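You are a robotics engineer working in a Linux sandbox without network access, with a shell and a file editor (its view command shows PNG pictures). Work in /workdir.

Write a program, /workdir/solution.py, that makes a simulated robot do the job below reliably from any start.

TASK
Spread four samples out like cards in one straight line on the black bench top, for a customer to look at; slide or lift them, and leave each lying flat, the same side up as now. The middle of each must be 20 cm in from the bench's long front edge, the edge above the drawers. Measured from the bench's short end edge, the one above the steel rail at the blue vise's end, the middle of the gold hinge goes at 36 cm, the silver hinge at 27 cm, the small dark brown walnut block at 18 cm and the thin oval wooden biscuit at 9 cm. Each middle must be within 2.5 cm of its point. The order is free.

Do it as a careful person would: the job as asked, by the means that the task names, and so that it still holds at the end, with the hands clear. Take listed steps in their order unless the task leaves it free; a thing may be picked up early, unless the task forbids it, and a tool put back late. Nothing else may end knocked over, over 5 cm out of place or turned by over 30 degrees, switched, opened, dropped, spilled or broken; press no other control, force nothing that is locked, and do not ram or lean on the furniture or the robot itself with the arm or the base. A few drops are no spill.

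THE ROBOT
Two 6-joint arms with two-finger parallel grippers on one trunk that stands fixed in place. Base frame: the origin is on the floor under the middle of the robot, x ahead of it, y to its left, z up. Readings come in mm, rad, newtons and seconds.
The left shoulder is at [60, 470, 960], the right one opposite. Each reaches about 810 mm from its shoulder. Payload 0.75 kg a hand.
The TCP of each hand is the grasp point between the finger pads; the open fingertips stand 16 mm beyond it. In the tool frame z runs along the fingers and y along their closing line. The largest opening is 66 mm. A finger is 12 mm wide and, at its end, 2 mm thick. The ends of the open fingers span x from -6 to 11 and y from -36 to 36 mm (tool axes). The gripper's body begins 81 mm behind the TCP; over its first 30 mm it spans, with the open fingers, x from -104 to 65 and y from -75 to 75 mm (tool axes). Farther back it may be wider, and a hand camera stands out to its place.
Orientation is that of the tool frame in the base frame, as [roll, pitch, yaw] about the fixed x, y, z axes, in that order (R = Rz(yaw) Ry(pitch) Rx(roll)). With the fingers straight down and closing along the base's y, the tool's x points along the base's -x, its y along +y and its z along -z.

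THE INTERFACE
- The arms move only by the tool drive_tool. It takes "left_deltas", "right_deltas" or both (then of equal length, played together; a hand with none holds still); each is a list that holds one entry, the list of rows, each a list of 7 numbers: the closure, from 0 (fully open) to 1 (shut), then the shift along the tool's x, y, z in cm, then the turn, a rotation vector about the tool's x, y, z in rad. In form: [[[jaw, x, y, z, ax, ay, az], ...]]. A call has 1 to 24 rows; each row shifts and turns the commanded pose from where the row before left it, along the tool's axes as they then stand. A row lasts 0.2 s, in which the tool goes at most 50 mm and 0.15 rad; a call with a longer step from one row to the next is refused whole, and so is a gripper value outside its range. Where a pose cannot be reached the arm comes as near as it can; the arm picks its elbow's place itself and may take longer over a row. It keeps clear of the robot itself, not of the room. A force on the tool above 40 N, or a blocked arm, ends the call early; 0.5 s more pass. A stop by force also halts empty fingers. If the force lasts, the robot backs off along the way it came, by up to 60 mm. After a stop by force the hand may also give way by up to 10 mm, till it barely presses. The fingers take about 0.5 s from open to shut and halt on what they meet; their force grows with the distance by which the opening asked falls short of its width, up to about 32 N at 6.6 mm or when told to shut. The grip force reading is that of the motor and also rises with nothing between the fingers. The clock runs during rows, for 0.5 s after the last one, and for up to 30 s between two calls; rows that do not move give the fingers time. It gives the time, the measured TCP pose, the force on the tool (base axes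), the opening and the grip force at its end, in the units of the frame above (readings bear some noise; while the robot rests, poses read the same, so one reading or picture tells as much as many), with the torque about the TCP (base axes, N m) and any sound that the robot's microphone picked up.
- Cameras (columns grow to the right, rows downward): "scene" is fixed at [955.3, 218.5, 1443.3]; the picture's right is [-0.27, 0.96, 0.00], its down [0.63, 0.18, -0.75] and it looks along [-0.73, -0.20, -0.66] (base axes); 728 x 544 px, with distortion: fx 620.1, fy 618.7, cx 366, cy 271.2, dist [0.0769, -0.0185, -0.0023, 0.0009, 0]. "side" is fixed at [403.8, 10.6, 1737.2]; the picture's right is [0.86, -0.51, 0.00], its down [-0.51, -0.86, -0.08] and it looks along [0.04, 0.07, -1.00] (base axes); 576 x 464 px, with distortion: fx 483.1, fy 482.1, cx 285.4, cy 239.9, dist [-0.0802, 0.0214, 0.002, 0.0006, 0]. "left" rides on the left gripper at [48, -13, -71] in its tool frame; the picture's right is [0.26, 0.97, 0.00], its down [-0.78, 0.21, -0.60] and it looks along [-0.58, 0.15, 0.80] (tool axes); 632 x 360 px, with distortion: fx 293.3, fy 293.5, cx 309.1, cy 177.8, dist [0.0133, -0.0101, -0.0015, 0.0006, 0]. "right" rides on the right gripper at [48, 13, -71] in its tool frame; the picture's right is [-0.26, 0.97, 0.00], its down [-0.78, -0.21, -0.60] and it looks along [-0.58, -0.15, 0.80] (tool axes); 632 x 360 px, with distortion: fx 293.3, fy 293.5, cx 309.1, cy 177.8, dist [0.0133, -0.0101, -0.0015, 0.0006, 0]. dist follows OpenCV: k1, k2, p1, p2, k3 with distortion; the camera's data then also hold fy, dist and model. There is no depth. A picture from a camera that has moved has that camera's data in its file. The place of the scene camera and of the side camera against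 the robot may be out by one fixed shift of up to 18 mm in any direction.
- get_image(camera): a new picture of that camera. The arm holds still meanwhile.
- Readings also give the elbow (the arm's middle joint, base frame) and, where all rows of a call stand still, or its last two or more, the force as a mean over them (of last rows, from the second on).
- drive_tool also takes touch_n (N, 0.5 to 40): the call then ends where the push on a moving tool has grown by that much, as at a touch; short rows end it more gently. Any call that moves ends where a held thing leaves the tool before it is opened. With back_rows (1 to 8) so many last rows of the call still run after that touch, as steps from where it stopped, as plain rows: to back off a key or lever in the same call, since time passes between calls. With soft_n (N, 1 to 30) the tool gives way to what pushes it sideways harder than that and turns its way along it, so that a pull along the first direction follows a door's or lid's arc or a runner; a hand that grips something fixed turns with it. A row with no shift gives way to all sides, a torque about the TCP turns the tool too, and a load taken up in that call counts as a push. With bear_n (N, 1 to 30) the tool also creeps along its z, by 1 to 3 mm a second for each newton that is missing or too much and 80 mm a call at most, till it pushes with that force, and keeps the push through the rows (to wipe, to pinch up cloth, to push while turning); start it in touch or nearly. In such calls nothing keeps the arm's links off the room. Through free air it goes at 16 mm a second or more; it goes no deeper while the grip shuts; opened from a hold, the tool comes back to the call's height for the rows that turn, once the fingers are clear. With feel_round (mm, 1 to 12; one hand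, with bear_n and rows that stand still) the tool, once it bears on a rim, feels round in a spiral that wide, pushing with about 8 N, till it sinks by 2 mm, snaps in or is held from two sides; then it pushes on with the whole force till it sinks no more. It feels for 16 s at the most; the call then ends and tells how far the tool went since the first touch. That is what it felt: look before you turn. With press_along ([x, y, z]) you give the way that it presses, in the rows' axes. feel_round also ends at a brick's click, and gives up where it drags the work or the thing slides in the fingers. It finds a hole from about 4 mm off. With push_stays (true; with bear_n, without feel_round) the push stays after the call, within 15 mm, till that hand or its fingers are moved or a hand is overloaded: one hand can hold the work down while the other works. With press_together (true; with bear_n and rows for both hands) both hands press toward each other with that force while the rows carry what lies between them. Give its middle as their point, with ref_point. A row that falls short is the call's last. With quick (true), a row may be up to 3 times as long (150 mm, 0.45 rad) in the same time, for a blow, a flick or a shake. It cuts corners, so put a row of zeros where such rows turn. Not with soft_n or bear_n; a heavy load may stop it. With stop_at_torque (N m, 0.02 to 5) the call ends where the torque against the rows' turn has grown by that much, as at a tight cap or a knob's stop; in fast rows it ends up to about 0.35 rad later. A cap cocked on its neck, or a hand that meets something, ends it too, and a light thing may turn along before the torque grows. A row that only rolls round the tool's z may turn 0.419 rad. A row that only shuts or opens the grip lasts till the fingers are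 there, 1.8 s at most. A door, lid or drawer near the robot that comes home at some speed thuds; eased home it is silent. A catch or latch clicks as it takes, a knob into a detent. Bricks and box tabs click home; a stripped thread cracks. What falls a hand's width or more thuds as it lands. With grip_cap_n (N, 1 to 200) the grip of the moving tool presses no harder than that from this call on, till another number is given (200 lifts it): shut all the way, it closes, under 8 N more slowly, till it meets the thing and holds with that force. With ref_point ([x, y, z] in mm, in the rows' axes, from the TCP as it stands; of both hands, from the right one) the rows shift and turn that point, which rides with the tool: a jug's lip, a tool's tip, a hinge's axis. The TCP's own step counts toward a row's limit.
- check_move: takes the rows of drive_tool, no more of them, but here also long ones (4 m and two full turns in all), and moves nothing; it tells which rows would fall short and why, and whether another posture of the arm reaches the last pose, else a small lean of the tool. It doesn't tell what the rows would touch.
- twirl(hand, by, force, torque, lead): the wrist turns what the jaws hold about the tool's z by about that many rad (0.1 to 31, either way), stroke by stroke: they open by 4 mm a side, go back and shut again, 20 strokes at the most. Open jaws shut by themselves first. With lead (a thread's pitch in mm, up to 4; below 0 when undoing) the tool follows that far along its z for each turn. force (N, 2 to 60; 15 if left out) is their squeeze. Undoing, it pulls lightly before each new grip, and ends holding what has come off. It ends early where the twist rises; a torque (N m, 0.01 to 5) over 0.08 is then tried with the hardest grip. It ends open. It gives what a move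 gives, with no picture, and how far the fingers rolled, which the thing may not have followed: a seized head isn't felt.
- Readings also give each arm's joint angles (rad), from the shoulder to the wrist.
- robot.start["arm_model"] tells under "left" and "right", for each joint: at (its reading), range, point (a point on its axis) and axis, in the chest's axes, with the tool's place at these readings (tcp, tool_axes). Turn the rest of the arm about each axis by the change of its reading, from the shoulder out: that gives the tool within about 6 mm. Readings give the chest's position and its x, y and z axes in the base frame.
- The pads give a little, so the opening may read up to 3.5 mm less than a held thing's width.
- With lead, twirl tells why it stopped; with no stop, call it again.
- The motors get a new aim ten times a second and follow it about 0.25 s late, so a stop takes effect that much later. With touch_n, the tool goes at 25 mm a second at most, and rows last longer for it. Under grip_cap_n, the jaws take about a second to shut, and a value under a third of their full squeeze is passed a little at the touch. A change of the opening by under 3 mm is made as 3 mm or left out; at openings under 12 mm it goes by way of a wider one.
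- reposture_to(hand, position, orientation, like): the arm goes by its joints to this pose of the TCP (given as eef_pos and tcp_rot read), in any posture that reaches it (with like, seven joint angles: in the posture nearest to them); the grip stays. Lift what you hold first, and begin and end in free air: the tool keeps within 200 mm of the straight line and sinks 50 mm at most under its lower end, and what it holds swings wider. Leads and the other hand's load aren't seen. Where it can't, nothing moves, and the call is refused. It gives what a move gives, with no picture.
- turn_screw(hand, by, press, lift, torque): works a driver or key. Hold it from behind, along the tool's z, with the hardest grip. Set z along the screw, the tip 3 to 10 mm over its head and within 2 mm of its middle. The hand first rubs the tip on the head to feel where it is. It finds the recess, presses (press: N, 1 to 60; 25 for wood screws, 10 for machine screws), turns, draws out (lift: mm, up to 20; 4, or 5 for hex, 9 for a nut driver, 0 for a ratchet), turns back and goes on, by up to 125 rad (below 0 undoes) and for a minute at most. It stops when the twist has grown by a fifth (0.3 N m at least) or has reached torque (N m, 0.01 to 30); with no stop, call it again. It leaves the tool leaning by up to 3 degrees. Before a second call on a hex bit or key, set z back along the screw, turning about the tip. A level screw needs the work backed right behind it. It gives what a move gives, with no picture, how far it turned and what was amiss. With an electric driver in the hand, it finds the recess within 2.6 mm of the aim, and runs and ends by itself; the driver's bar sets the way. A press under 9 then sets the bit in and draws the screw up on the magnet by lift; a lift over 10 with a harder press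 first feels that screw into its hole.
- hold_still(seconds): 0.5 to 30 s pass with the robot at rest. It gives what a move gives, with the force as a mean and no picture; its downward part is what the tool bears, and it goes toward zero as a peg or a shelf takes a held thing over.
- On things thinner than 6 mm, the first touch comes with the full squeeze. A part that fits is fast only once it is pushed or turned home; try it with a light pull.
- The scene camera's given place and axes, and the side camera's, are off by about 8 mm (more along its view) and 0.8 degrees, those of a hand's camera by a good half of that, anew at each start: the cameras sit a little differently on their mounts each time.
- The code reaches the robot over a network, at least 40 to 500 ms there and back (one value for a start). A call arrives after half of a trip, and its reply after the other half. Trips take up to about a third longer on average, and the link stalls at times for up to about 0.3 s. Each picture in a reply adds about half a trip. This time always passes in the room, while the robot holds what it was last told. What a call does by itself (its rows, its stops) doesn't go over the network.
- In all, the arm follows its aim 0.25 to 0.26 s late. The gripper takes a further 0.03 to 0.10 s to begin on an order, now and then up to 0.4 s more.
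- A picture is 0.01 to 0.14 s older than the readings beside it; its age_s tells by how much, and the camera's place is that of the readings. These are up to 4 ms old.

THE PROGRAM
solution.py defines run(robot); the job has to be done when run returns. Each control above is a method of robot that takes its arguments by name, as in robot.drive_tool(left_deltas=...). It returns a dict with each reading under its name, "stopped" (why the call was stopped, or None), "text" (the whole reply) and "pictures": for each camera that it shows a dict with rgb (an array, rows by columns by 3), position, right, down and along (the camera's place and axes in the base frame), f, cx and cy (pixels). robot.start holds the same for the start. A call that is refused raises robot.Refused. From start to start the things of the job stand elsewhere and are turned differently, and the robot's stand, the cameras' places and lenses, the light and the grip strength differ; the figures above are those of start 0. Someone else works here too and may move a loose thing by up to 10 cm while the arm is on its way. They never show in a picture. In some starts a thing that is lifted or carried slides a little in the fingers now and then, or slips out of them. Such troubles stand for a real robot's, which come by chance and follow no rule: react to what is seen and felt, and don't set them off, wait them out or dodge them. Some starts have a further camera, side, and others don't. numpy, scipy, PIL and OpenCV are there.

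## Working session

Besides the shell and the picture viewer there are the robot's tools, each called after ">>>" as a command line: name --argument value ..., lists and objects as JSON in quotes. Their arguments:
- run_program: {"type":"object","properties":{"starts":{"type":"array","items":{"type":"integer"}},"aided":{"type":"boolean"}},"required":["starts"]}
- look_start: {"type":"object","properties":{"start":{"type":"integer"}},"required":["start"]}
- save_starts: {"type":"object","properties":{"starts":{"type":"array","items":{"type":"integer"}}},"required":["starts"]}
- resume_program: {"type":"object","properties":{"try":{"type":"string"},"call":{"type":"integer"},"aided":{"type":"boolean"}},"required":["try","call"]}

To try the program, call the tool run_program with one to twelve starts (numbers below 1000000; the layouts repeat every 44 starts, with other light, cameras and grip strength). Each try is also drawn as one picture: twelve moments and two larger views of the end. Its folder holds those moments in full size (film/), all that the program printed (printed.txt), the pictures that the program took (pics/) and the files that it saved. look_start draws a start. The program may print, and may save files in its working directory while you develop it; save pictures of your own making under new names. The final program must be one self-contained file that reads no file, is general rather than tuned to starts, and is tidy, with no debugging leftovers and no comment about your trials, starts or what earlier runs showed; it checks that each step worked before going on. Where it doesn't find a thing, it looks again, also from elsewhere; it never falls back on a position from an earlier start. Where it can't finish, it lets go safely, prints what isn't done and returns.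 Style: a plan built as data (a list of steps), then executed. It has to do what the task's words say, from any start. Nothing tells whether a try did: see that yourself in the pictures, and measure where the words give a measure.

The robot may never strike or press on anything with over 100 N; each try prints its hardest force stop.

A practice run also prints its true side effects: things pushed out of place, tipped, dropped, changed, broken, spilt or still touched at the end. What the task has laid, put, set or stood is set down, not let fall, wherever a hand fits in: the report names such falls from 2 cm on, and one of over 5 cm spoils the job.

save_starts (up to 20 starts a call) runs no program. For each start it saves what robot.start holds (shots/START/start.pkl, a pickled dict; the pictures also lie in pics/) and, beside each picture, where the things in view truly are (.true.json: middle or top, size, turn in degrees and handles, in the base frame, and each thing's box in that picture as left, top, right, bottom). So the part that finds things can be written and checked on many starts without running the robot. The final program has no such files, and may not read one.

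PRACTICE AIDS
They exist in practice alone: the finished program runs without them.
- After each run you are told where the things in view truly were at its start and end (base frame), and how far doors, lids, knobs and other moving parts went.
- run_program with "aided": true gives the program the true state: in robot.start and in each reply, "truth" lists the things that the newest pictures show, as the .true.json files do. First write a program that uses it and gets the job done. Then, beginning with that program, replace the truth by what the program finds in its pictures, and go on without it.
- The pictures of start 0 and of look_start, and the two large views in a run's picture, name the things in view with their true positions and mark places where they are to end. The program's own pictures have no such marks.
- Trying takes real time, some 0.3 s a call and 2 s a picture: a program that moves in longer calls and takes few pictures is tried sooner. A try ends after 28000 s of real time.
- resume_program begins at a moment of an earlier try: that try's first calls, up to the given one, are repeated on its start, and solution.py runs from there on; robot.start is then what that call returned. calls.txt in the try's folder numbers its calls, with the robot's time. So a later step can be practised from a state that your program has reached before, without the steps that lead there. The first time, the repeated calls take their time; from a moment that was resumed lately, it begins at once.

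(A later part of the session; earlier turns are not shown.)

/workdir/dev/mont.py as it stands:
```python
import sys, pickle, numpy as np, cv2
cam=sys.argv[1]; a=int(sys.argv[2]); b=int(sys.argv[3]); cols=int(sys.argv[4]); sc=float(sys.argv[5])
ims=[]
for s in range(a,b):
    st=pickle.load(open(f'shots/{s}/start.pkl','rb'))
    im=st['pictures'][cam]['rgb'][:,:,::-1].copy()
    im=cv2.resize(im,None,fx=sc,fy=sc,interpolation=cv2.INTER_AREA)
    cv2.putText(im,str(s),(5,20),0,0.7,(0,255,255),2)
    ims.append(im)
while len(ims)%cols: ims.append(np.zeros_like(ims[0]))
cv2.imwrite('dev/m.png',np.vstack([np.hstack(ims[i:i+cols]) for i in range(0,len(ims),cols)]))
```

View /workdir/dev/m1.png

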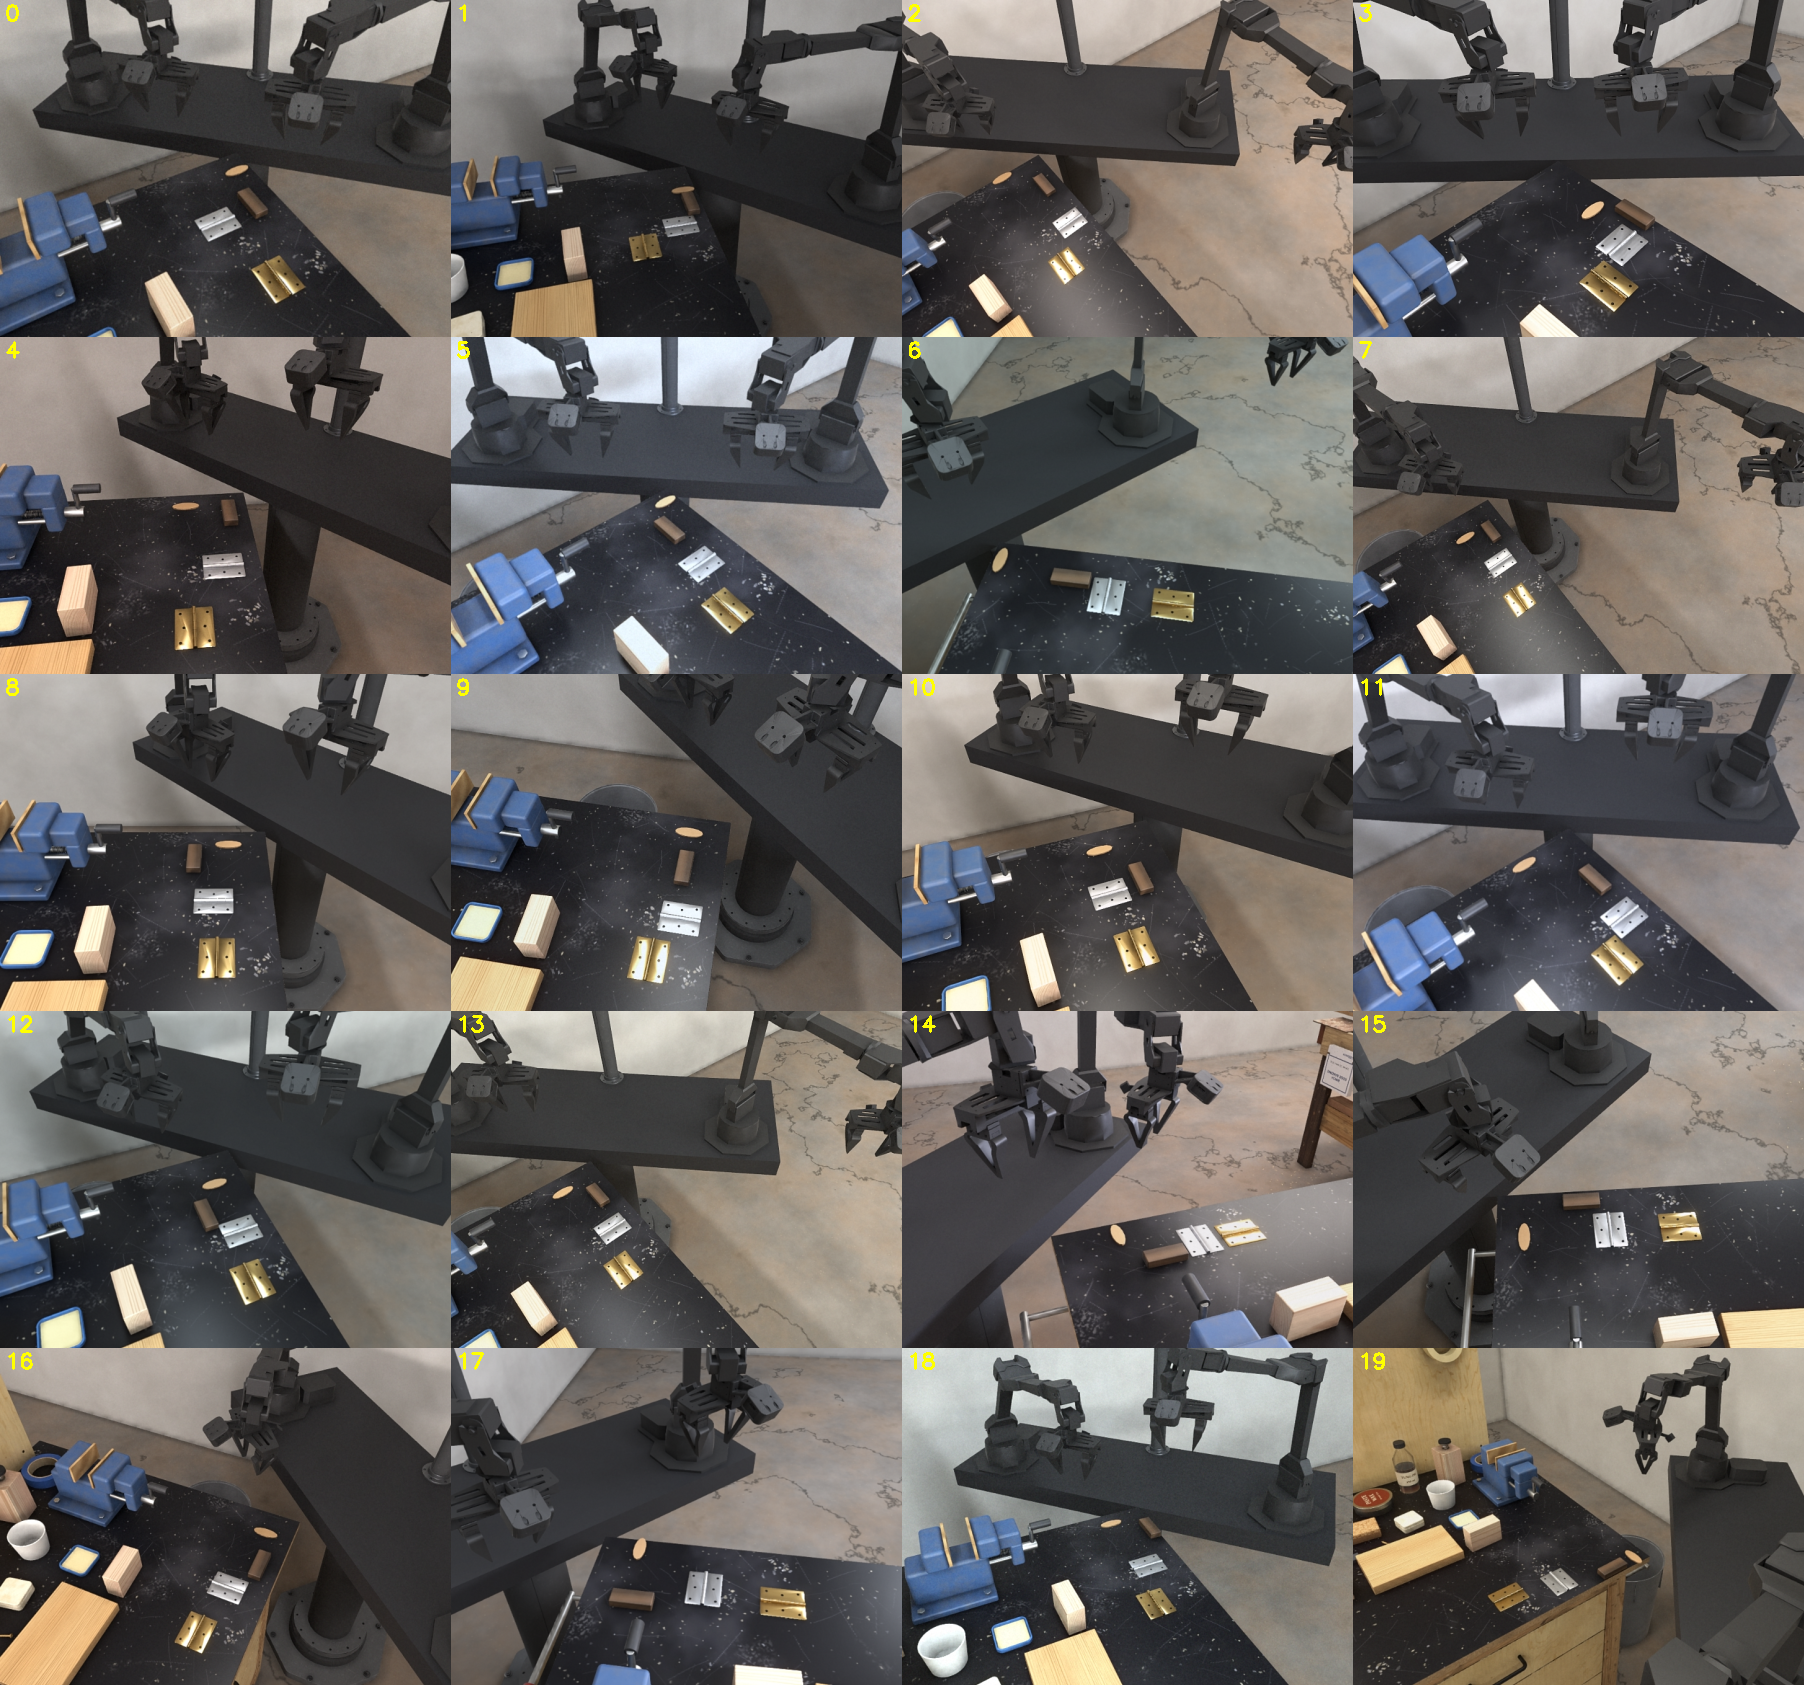

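View /workdir/dev/m2.png

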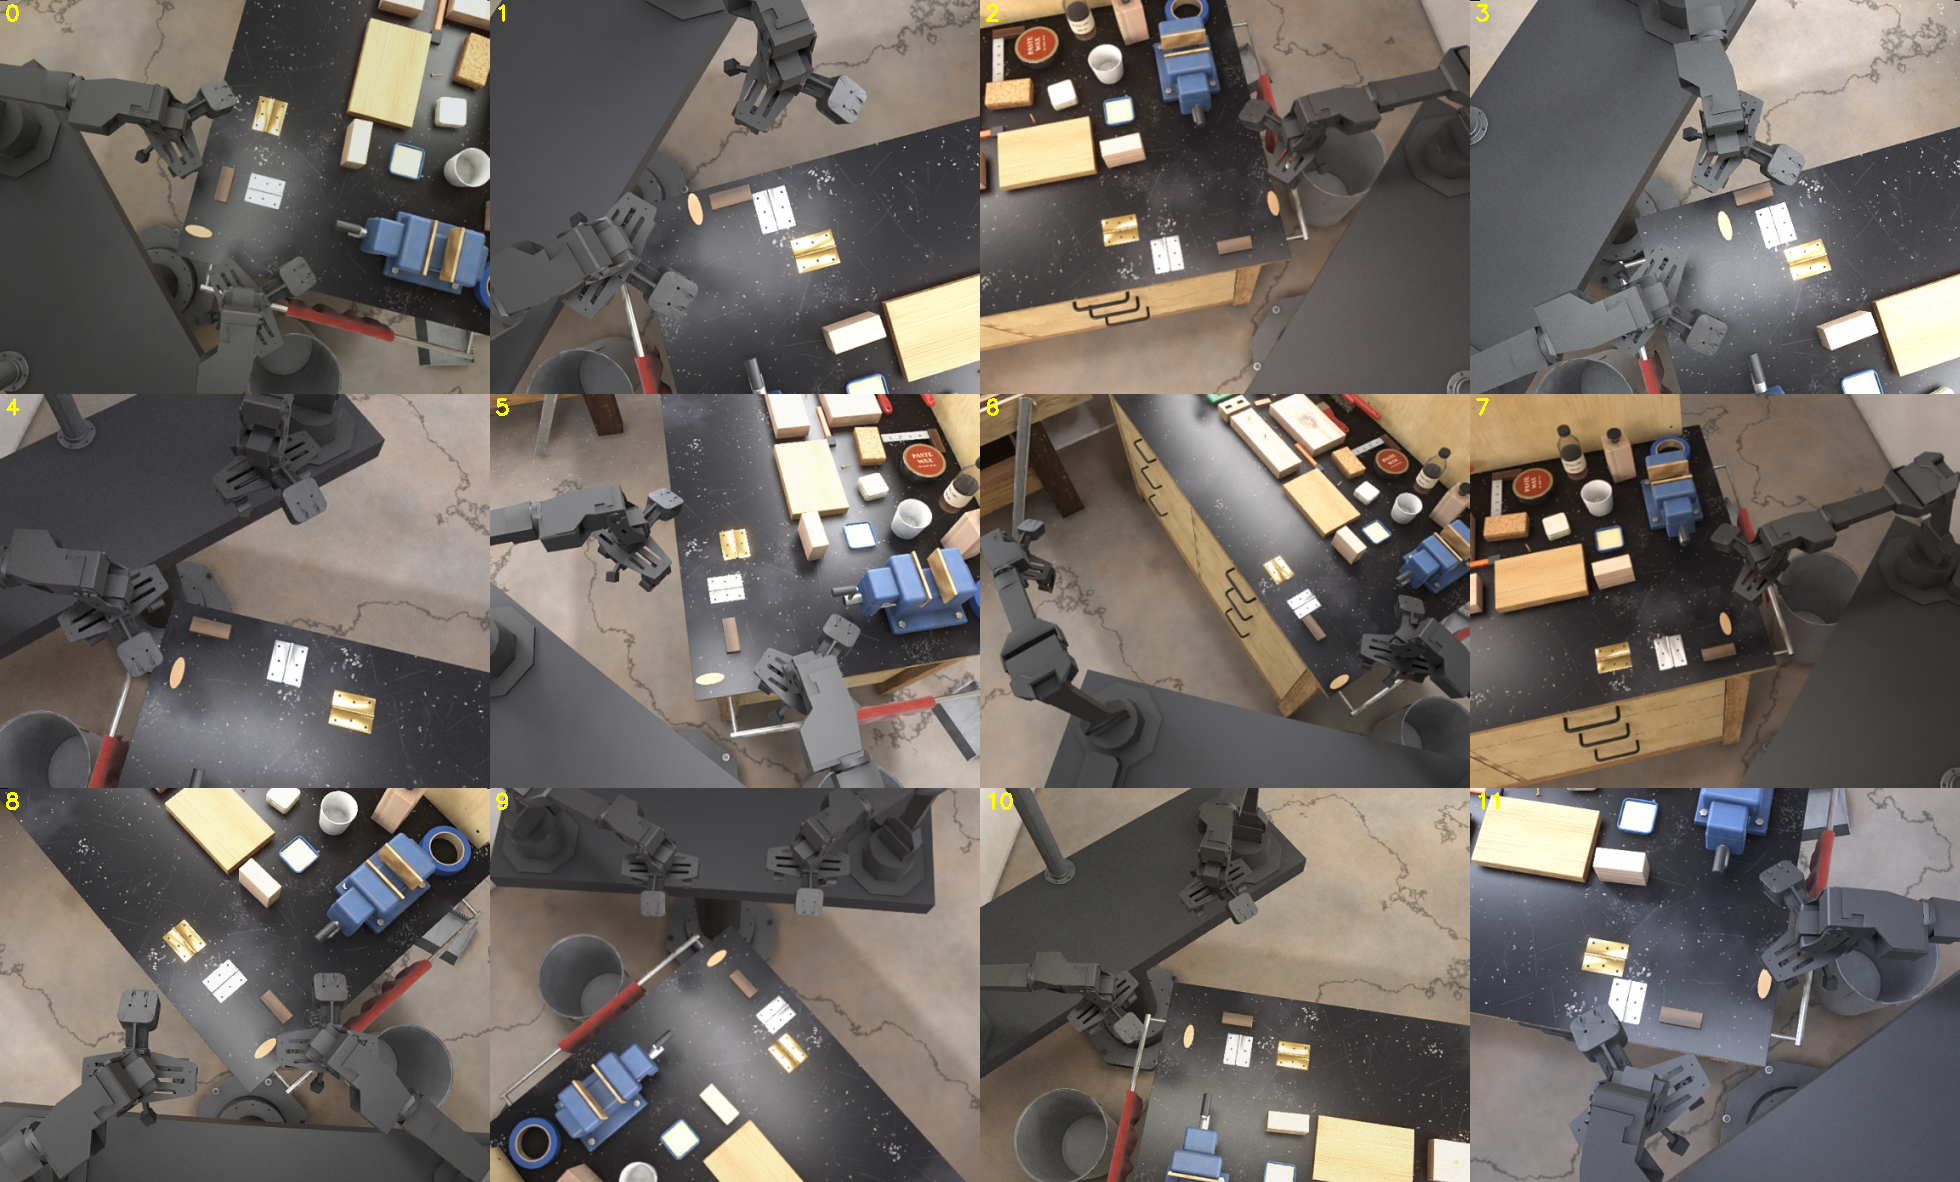

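```bash
cd /workdir; python3 dev/mont.py scene 20 40 4 0.62; cp dev/m.png dev/m1.png; python3 dev/mont.py left 0 12 3 1.0; cp dev/m.png dev/m2.png; python3 - <<'E'
import pickle,cv2,numpy as np
st=pickle.load(open('shots/4/start.pkl','rb'))
im=st['pictures']['scene']['rgb'][:,:,::-1]
cv2.imwrite('dev/m3.png',cv2.resize(im[240:544,240:480],None,fx=4,fy=4,interpolation=cv2.INTER_CUBIC))
E
```

```text
(no output)
```

View /workdir/dev/m1.png

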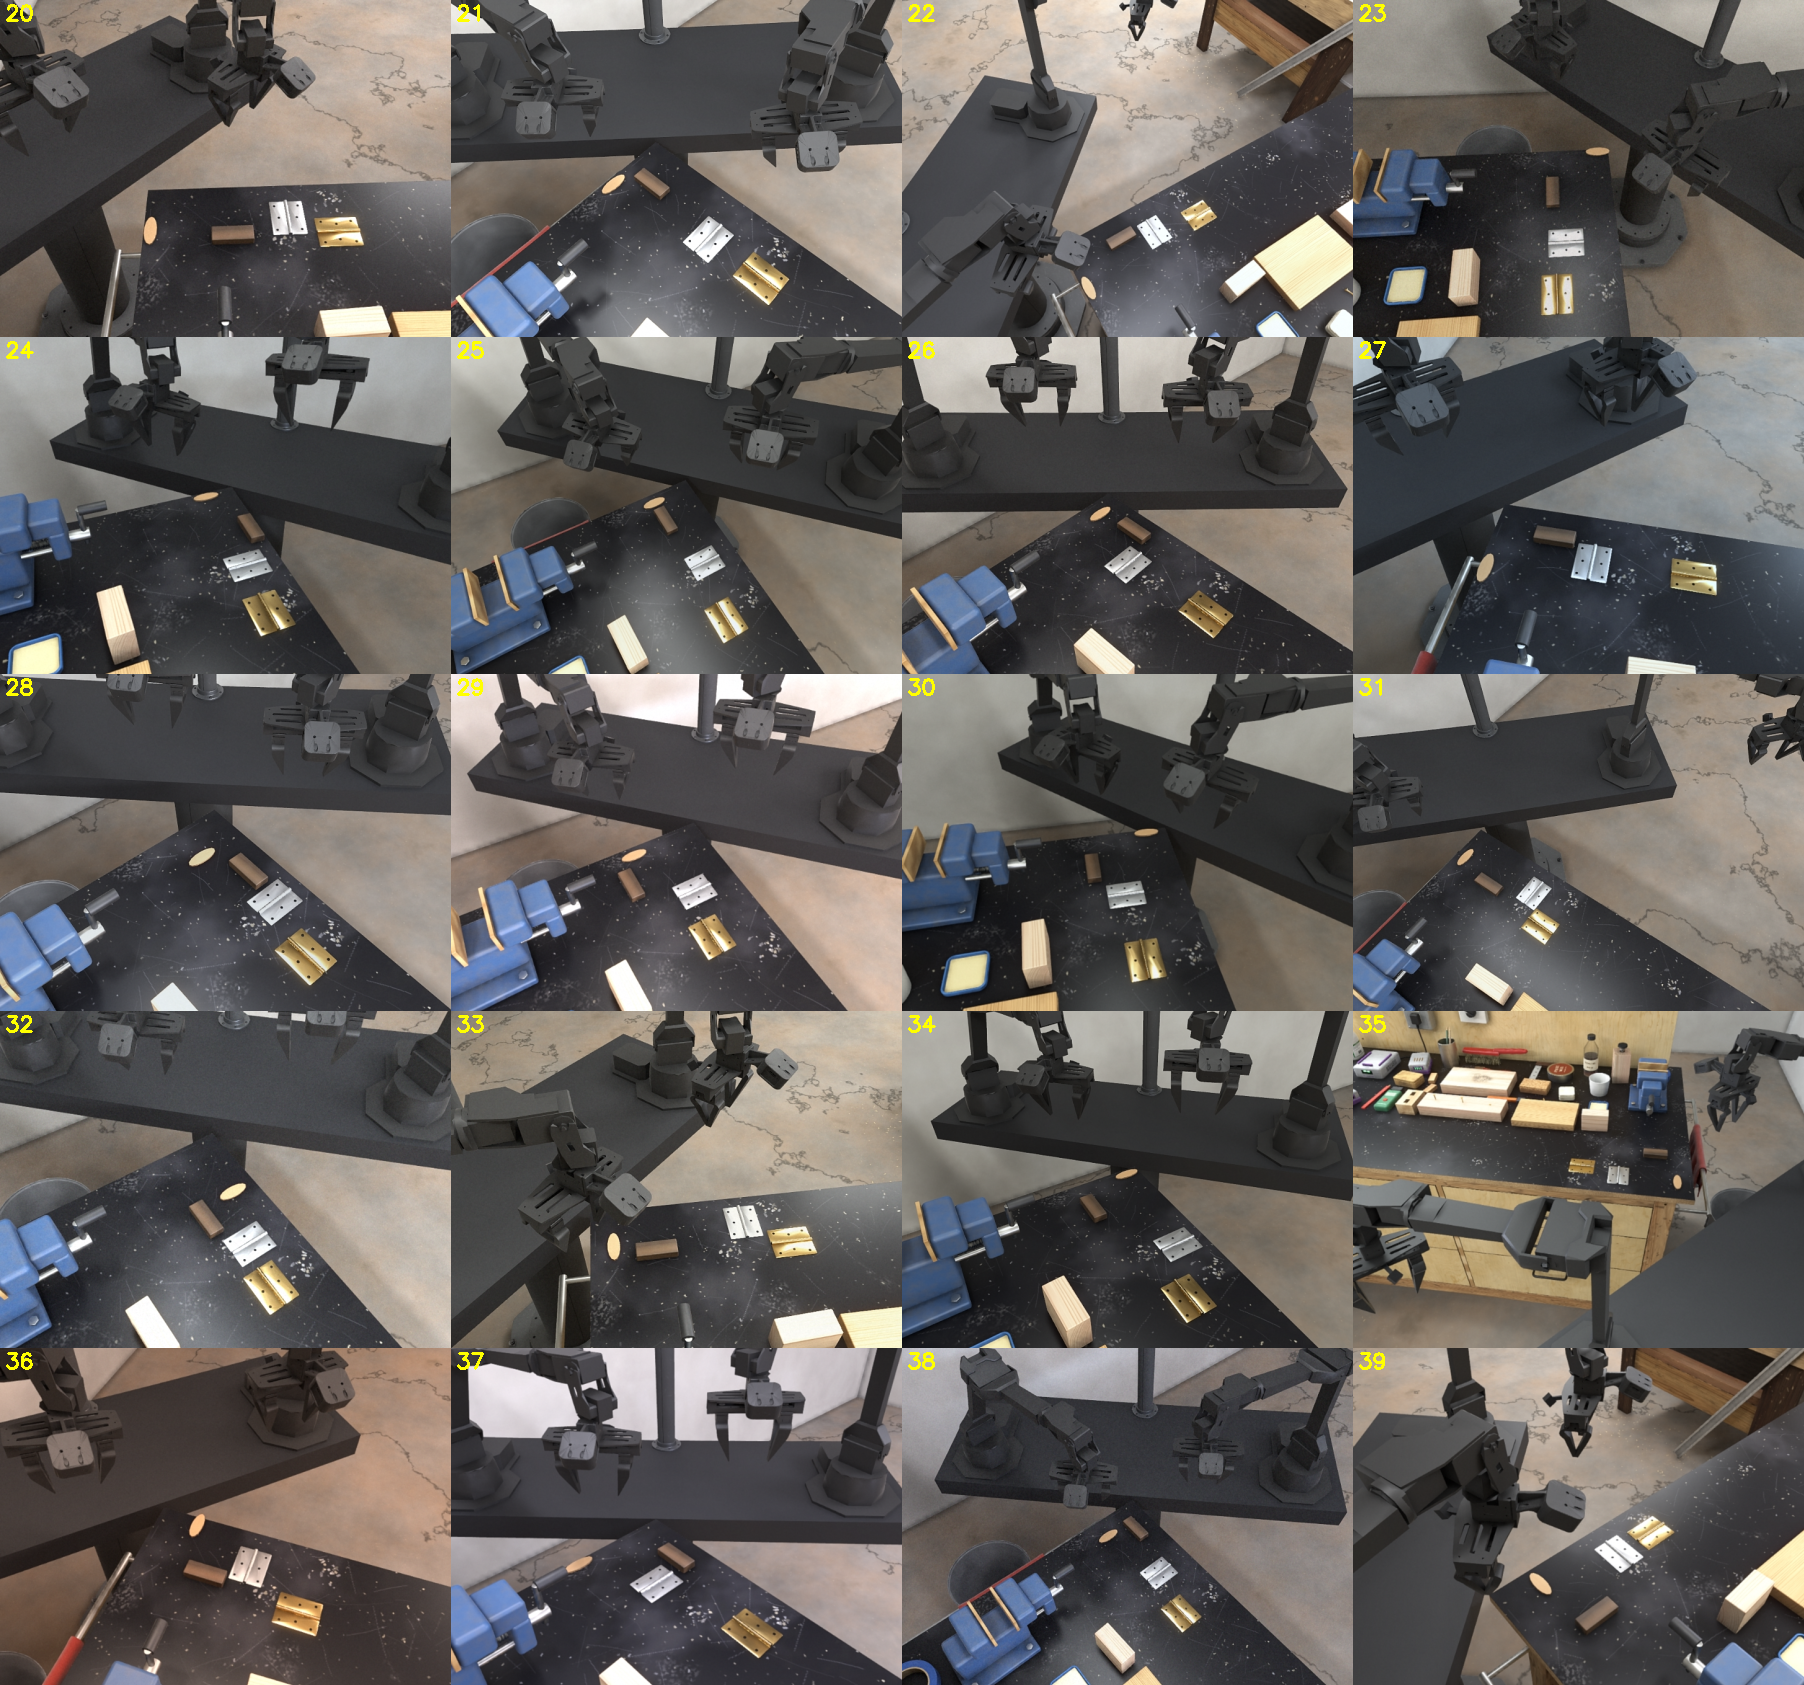

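View /workdir/dev/m2.png

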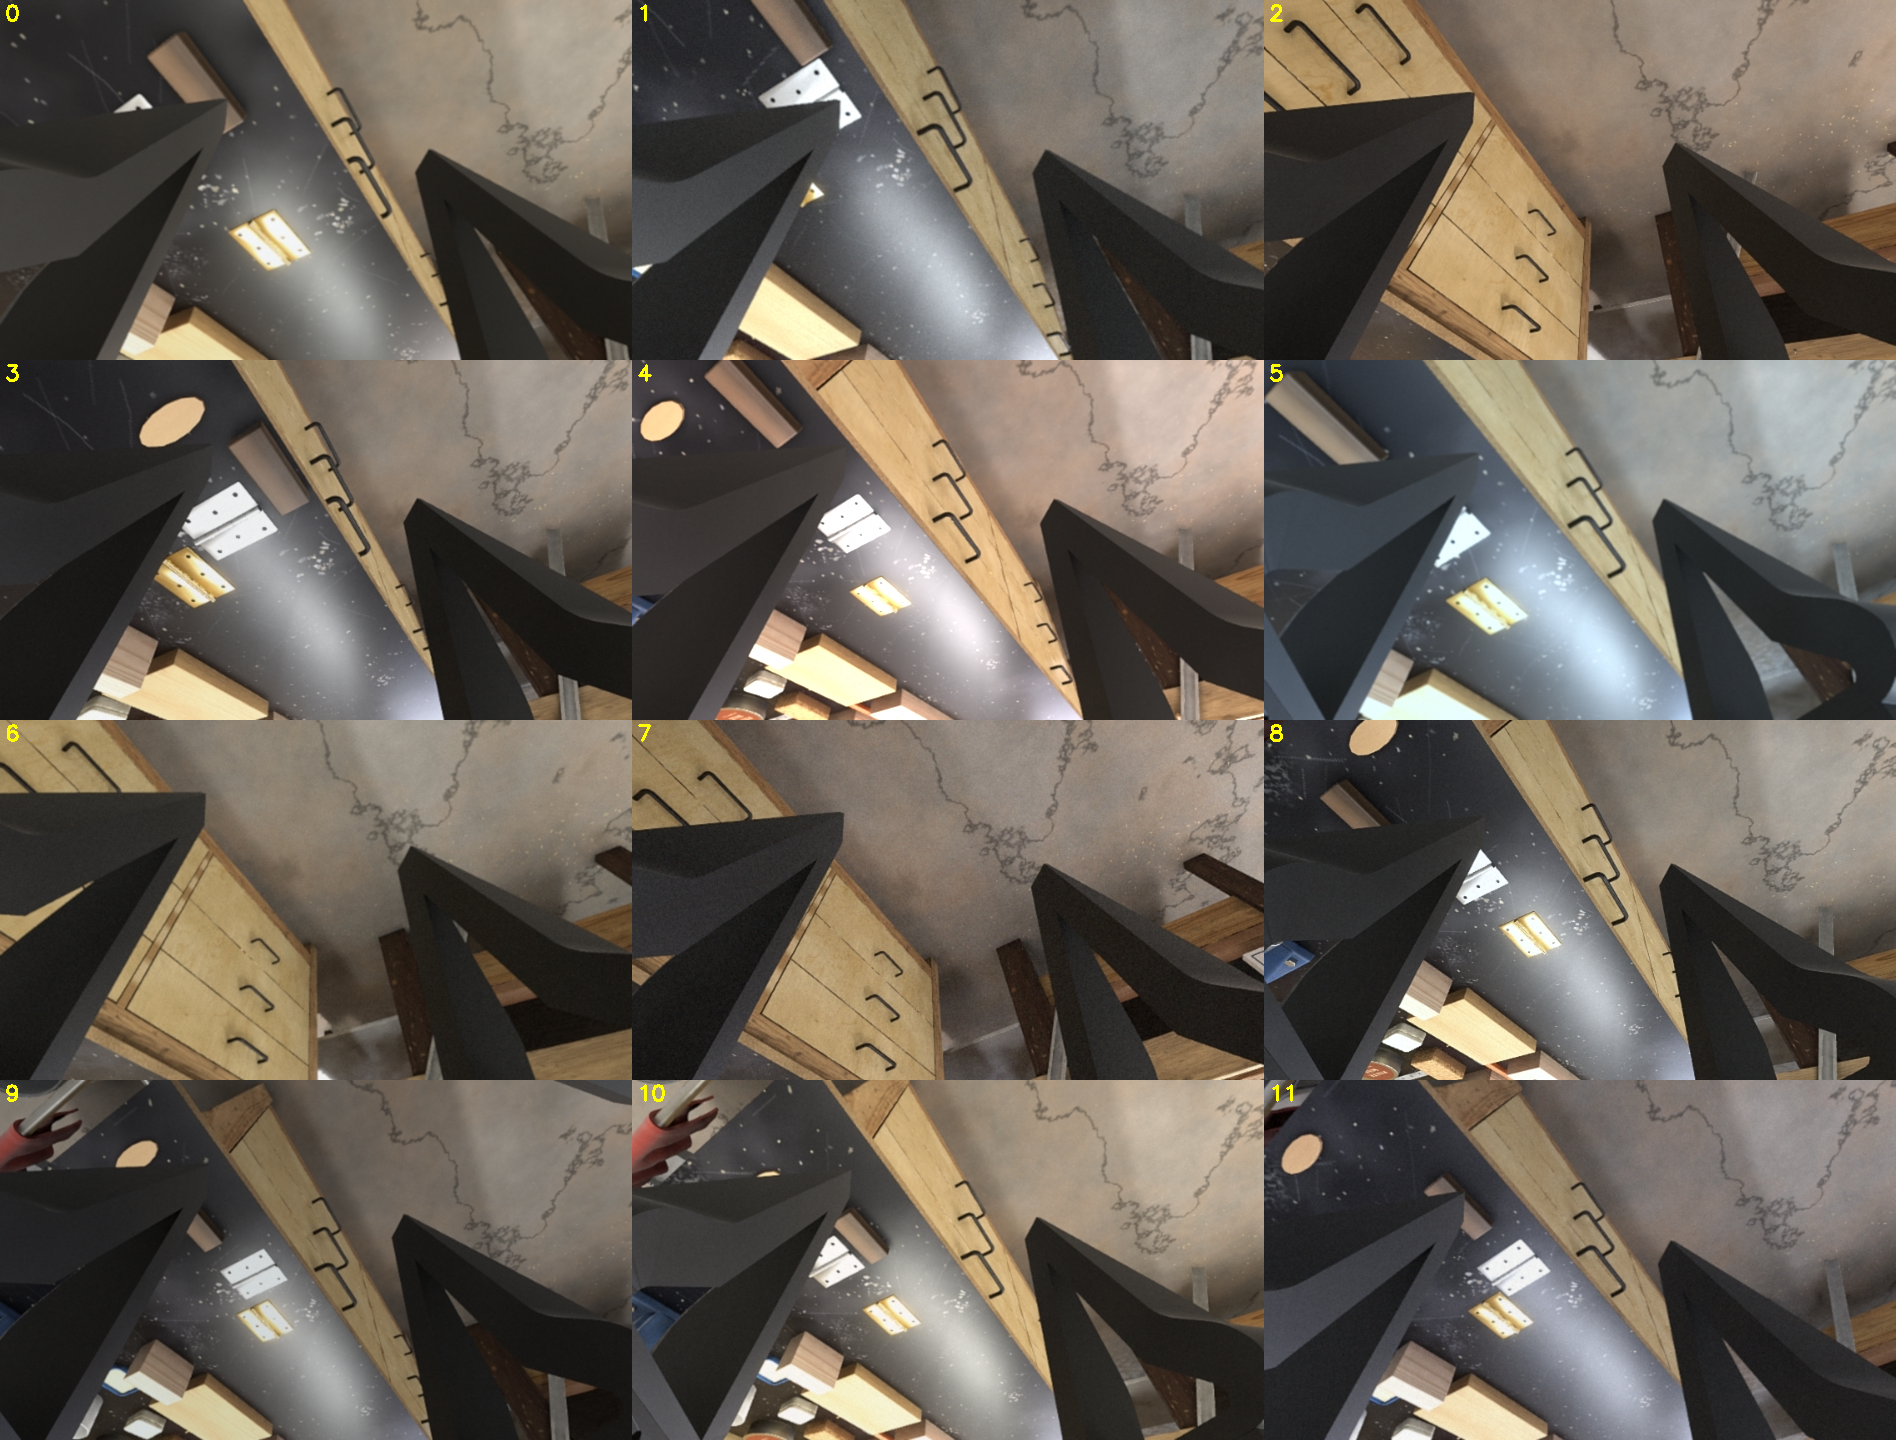

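View /workdir/dev/m3.png

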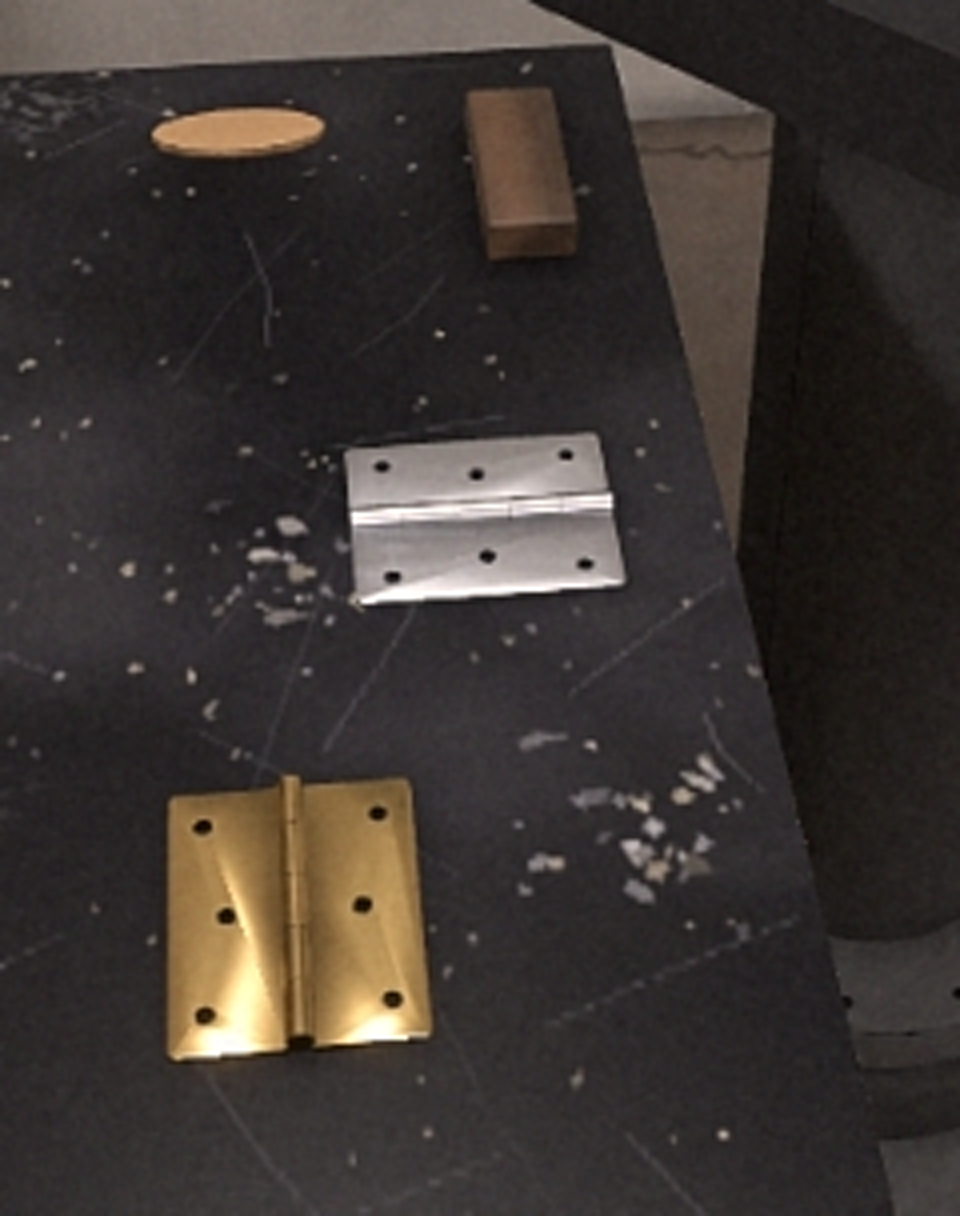

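```bash
cd /workdir; cat > dev/truth.py <<'E'
import pickle, json, glob, os, numpy as np
U=np.array([1,1])/2**.5; V=np.array([1,-1])/2**.5
def load(s):
    st=pickle.load(open(f'/workdir/shots/{s}/start.pkl','rb'))
    T={}
    for f in sorted(glob.glob(f'/workdir/shots/{s}/pics/*.true.json')):
        h=0
        for t in json.load(open(f))['things']:
            n=t['name']
            if n=='hinge': n=['gold','silver'][h]; h+=1
            n={'walnut block':'walnut','joining biscuit':'biscuit'}.get(n,n)
            T.setdefault(n,dict(t,boxes={}))
            if 'box' in t: T[n]['boxes'][os.path.basename(f)[4:-10]]=t['box']
    piv=np.array(T['vise crank']['pivot'][:2])
    C=piv-140*U-360*V
    C=np.round(C/35.355)*35.355
    return st,T,C
if __name__=='__main__':
  for s in range(44):
    if not os.path.exists(f'/workdir/shots/{s}'): continue
    st,T,C=load(s)
    o=f'{s:2d} C {np.round(C)} '
    for n in ['gold','silver','walnut','biscuit']:
        p=np.array(T[n]['centre'][:2]); q=p-C
        o+=f' {n[0]} ({q@U:4.0f},{q@V:4.0f}) dL {np.hypot(*(p-[60,470])):4.0f} |'
    o+=' goals dL '+str([int(np.hypot(*(C+u*U+200*V-[60,470]))) for u in (360,270,180,90)])
    print(o)
E
python3 dev/truth.py
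```

```text
 0 C [247.  35.]  g ( 343, 133) dL  597 | s ( 194, 151) dL  591 | w ( 171,  63) dL  503 | b (  61,  35) dL  488 | goals dL [666, 646, 639, 645]
 1 C [212.   0.]  g ( 301, 175) dL  620 | s ( 264,  70) dL  511 | w ( 180,  29) dL  471 | b ( 114,  32) dL  485 | goals dL [654, 641, 641, 653]
 2 C [247. -35.]  g ( 355, 148) dL  651 | s ( 276,  59) dL  551 | w ( 115,  48) dL  549 | b (  10, 130) dL  656 | goals dL [703, 691, 691, 702]
 3 C [212.   0.]  g ( 298, 184) dL  628 | s ( 274,  89) dL  531 | w ( 234,  20) dL  460 | b ( 165,  63) dL  506 | goals dL [654, 641, 641, 653]
 4 C [283.   0.]  g ( 369, 143) dL  662 | s ( 252,  71) dL  566 | w (  84,  43) dL  541 | b (  46, 137) dL  640 | goals dL [714, 696, 689, 695]
 5 C [247.  35.]  g ( 343, 148) dL  612 | s ( 248,  97) dL  542 | w ( 122,  91) dL  534 | b (  39,  35) dL  494 | goals dL [666, 646, 639, 645]
 6 C [247. -35.]  g ( 371, 113) dL  621 | s ( 259,  99) dL  590 | w ( 172,  74) dL  566 | b (  19,  45) dL  573 | goals dL [703, 691, 691, 702]
 7 C [247. -35.]  g ( 355, 117) dL  620 | s ( 241,  86) dL  577 | w ( 121,  55) dL  555 | b (  88, 126) dL  631 | goals dL [703, 691, 691, 702]
 8 C [247.  35.]  g ( 338, 122) dL  585 | s ( 227, 117) dL  560 | w (  98, 161) dL  606 | b (  48,  87) dL  542 | goals dL [666, 646, 639, 645]
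 9 C [283.  71.]  g ( 334, 123) dL  601 | s ( 261,  70) dL  528 | w ( 139,  81) dL  521 | b (  45,  85) dL  531 | goals dL [681, 656, 642, 640]
10 C [283.  71.]  g ( 321, 158) dL  629 | s ( 202, 152) dL  597 | w ( 175,  80) dL  522 | b (  64, 137) dL  580 | goals dL [681, 656, 642, 640]
11 C [247.  35.]  g ( 320, 158) dL  615 | s ( 279,  71) dL  522 | w ( 161,  58) dL  498 | b (  26, 148) dL  607 | goals dL [666, 646, 639, 645]
12 C [212.  71.]  g ( 355, 111) dL  533 | s ( 257,  73) dL  470 | w ( 181, 126) dL  516 | b (  98,  74) dL  470 | goals dL [618, 597, 589, 595]
13 C [247.  35.]  g ( 352, 131) dL  598 | s ( 254,  76) dL  522 | w ( 130,  51) dL  493 | b (  57, 118) dL  570 | goals dL [666, 646, 639, 645]
14 C [247.  35.]  g ( 338, 111) dL  575 | s ( 271,  95) dL  543 | w ( 180, 122) dL  561 | b ( 119,  37) dL  481 | goals dL [666, 646, 639, 645]
15 C [212.   0.]  g ( 362, 113) dL  570 | s ( 237,  96) dL  536 | w ( 172,  30) dL  472 | b (  55, 100) dL  566 | goals dL [654, 641, 641, 653]
16 C [247.  35.]  g ( 373, 122) dL  595 | s ( 264,  90) dL  538 | w ( 169,  47) dL  487 | b (  69,  67) dL  518 | goals dL [666, 646, 639, 645]
17 C [247. 106.]  g ( 353, 137) dL  574 | s ( 229, 111) dL  512 | w (  93, 160) dL  550 | b (  77,  28) dL  421 | goals dL [635, 607, 592, 590]
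18 C [212.  71.]  g ( 360, 140) dL  562 | s ( 255,  87) dL  483 | w ( 113,  18) dL  413 | b (  46, 102) dL  509 | goals dL [618, 597, 589, 595]
19 C [247.  35.]  g ( 369, 105) dL  579 | s ( 260,  63) dL  510 | w ( 115,  17) dL  461 | b (  38,  23) dL  483 | goals dL [666, 646, 639, 645]
20 C [283.  71.]  g ( 351, 130) dL  613 | s ( 279,  81) dL  543 | w ( 161, 119) dL  560 | b (  13, 100) dL  552 | goals dL [681, 656, 642, 640]
21 C [212.  -0.]  g ( 357, 115) dL  571 | s ( 255, 105) dL  546 | w (  77,  90) dL  550 | b (  16, 141) dL  617 | goals dL [654, 641, 641, 653]
22 C [247.  35.]  g ( 357, 129) dL  597 | s ( 241,  93) dL  536 | w ( 142,  66) dL  507 | b (  14, 130) dL  592 | goals dL [666, 646, 639, 645]
23 C [283.   0.]  g ( 354, 149) dL  663 | s ( 262, 113) dL  609 | w ( 124, 141) dL  633 | b (   9,  27) dL  543 | goals dL [714, 696, 689, 695]
24 C [212.  -0.]  g ( 362,  90) dL  548 | s ( 266,  66) dL  508 | w ( 163,  22) dL  466 | b (  19,  71) dL  551 | goals dL [654, 641, 641, 653]
25 C [212.  -0.]  g ( 365, 124) dL  581 | s ( 247,  82) dL  522 | w (  92, 110) dL  566 | b (  29, 110) dL  583 | goals dL [654, 641, 641, 653]
26 C [212.  -0.]  g ( 369, 124) dL  582 | s ( 205, 126) dL  566 | w ( 138,  54) dL  502 | b (  42,  65) dL  537 | goals dL [654, 641, 641, 653]
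27 C [247.  35.]  g ( 371, 114) dL  588 | s ( 208, 107) dL  548 | w ( 118,  68) dL  511 | b (  14, 154) dL  615 | goals dL [666, 646, 639, 645]
28 C [283.  71.]  g ( 349, 112) dL  596 | s ( 258,  64) dL  522 | w ( 169,  58) dL  500 | b (  85,  99) dL  540 | goals dL [681, 656, 642, 640]
29 C [212.  71.]  g ( 282, 139) dL  540 | s ( 190, 101) dL  491 | w ( 102, 212) dL  606 | b (  27, 172) dL  581 | goals dL [618, 597, 589, 595]
30 C [212.  71.]  g ( 348, 140) dL  557 | s ( 211, 134) dL  525 | w ( 115, 194) dL  587 | b (  13,  51) dL  469 | goals dL [618, 597, 589, 595]
31 C [247. -35.]  g ( 324, 151) dL  648 | s ( 269,  74) dL  566 | w ( 142, 123) dL  619 | b (  29,  95) dL  617 | goals dL [703, 691, 691, 702]
32 C [247.  35.]  g ( 351, 122) dL  589 | s ( 279,  91) dL  541 | w ( 181, 131) dL  571 | b ( 155,  52) dL  493 | goals dL [666, 646, 639, 645]
33 C [212.  -0.]  g ( 369, 136) dL  593 | s ( 305,  64) dL  510 | w ( 119, 111) dL  561 | b (  42,  89) dL  559 | goals dL [654, 641, 641, 653]
34 C [283.  71.]  g ( 375, 130) dL  622 | s ( 282,  59) dL  523 | w (  96, 160) dL  600 | b (  22,  34) dL  485 | goals dL [681, 656, 642, 640]
35 C [247. -35.]  g ( 337, 115) dL  615 | s ( 236,  74) dL  564 | w ( 112, 186) dL  685 | b (  47,  68) dL  585 | goals dL [703, 691, 691, 702]
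36 C [212.  71.]  g ( 318, 159) dL  567 | s ( 226,  80) dL  472 | w ( 140, 127) dL  518 | b (  83,  23) dL  423 | goals dL [618, 597, 589, 595]
37 C [212.  -0.]  g ( 339, 105) dL  556 | s ( 167, 130) dL  573 | w ( 131,  62) dL  511 | b (  14, 206) dL  680 | goals dL [654, 641, 641, 653]
38 C [212.  -0.]  g ( 342, 143) dL  594 | s ( 241,  98) dL  538 | w (  87,  60) dL  519 | b (  56, 130) dL  594 | goals dL [654, 641, 641, 653]
39 C [212.  -0.]  g ( 338,  93) dL  545 | s ( 262,  79) dL  520 | w ( 118, 160) dL  610 | b (  85,  41) dL  501 | goals dL [654, 641, 641, 653]
```

```bash
cd /workdir; cat > dev/lib.py <<'E'
import numpy as np, pickle
from scipy.spatial.transform import Rotation as Rot
U=np.array([1,1,0])/2**.5; V=np.array([1,-1,0])/2**.5
def axes(psi,theta):
    psi=np.radians(psi); theta=np.radians(theta)
    z=np.array([np.sin(theta)*np.cos(psi),np.sin(theta)*np.sin(psi),-np.cos(theta)])
    y=np.array([-np.sin(psi),np.cos(psi),0]); return np.c_[np.cross(y,z),y,z]
class Arm:
    def __init__(s,robot,hand,log):
        s.robot=robot; s.hand=hand; s.log=log; s.read(robot.start); s.cp=s.p.copy(); s.cR=s.R.copy(); s.jaw=0
    def read(s,r):
        s.r=r; h=s.hand
        s.p=np.array(r[h+'_eef_pos']); s.R=Rot.from_euler('xyz',r[h+'_tcp_rot']).as_matrix(); s.f=np.array(r[h+'_force']); s.gap=r[h+'_finger_gap']; s.q=np.array(r[h+'_joint angles'])
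    def go(s,p=None,R=None,jaw=None,step=35,rest=0,tag='',**kw):
        p=s.cp if p is None else np.array(p,float); R=s.cR if R is None else R; jaw=s.jaw if jaw is None else jaw
        rv=Rot.from_matrix(s.cR.T@R).as_rotvec()
        n=int(max(1,np.ceil(np.linalg.norm(p-s.cp)/step),np.ceil(np.linalg.norm(rv)/0.12)))
        rows=[];Rk=s.cR
        for k in range(n):
            rows.append([jaw,*(Rk.T@(p-s.cp)/n/10),*(rv/n)]); Rk=Rk@Rot.from_rotvec(rv/n).as_matrix()
        rows+= [[jaw,0,0,0,0,0,0]]*rest
        for i in range(0,len(rows),24):
            r=s.robot.drive_tool(**{s.hand+'_deltas':[[[float(x) for x in w] for w in rows[i:i+24]]]},**kw)
        s.cp=p.copy(); s.cR=R.copy(); s.jaw=jaw; s.read(r)
        s.log.append(dict(tag=tag,hand=s.hand,cp=s.cp,cR=s.cR,r=r))
        print(f"{tag:10s} t={r['time']:.1f} cmd {np.round(p,1)} err {np.round(s.p-p,1)} rot {np.round(np.degrees(Rot.from_matrix(s.R@R.T).as_rotvec()),1)} F {s.f} gap {s.gap} gf {r[s.hand+'_gripper_force']} stop {r['stopped']} pics {list(r.get('pictures',{}))}")
        return r
def pic(robot,log,cam,tag=''):
    r=robot.get_image(camera=cam); log.append(dict(tag=tag,cam=cam,r=r)); return r
def things(r):
    T={};h=0
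    for t in r['truth']:
        n=t['name']
        if n=='hinge': n=['gold','silver'][h]; h+=1
        T[{'walnut block':'walnut','joining biscuit':'biscuit'}.get(n,n)]=t
    return T
E
cat > solution.py <<'E'
import sys, os
sys.path.insert(0,'/workdir/dev')
from lib import *
def run(robot):
    print(os.getcwd(), [a for a in dir(robot) if not a.startswith('_')])
    log=[]
    L=Arm(robot,'left',log); Rr=Arm(robot,'right',log)
    T=things(robot.start); print(T)
    C=np.array([247.5,35.4,860])
    r=Rr.go(C+U*-20+V*130+[0,0,260],axes(45,0),jaw=0,tag='obs')
    print(r['text'])
    r=pic(robot,log,'right'); print(r['text'], r.keys())
    L.go(tag='still',rest=3); L.go(tag='still',rest=3)
    g=np.array(T['gold']['centre'])-V*13.5
    R=axes(-35,25)
    tip=lambda q: q-R[:,2]*16
    L.go(tip(g+[0,0,80]),R,jaw=0,tag='over')
    pic(robot,log,'left'); 
    L.go(jaw=1,rest=3,tag='shut')
    pic(robot,log,'left'); pic(robot,log,'right'); pic(robot,log,'scene')
    g=g-V*14
    for h in (40,25,20,15,10,5,0,-5,-10,-15):
        L.go(tip(np.r_[g[:2],860+h]),rest=2,tag=f'h{h}')
    pic(robot,log,'left'); pic(robot,log,'right'); pic(robot,log,'scene')
    for k in range(3):
        L.go(L.cp+V*25,step=8,tag='drag')
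    pic(robot,log,'left'); pic(robot,log,'right'); r=pic(robot,log,'scene'); print(things(r)['gold'])
    L.go(L.cp+U*25,step=8,tag='drag')
    pic(robot,log,'right'); r=pic(robot,log,'scene'); print(things(r)['gold'])
    L.go(L.cp+[0,0,80],tag='up')
    r=pic(robot,log,'scene'); print(things(r)['gold'])
    pickle.dump(log,open('log.pkl','wb'))
E
```

```text
(no output)
```

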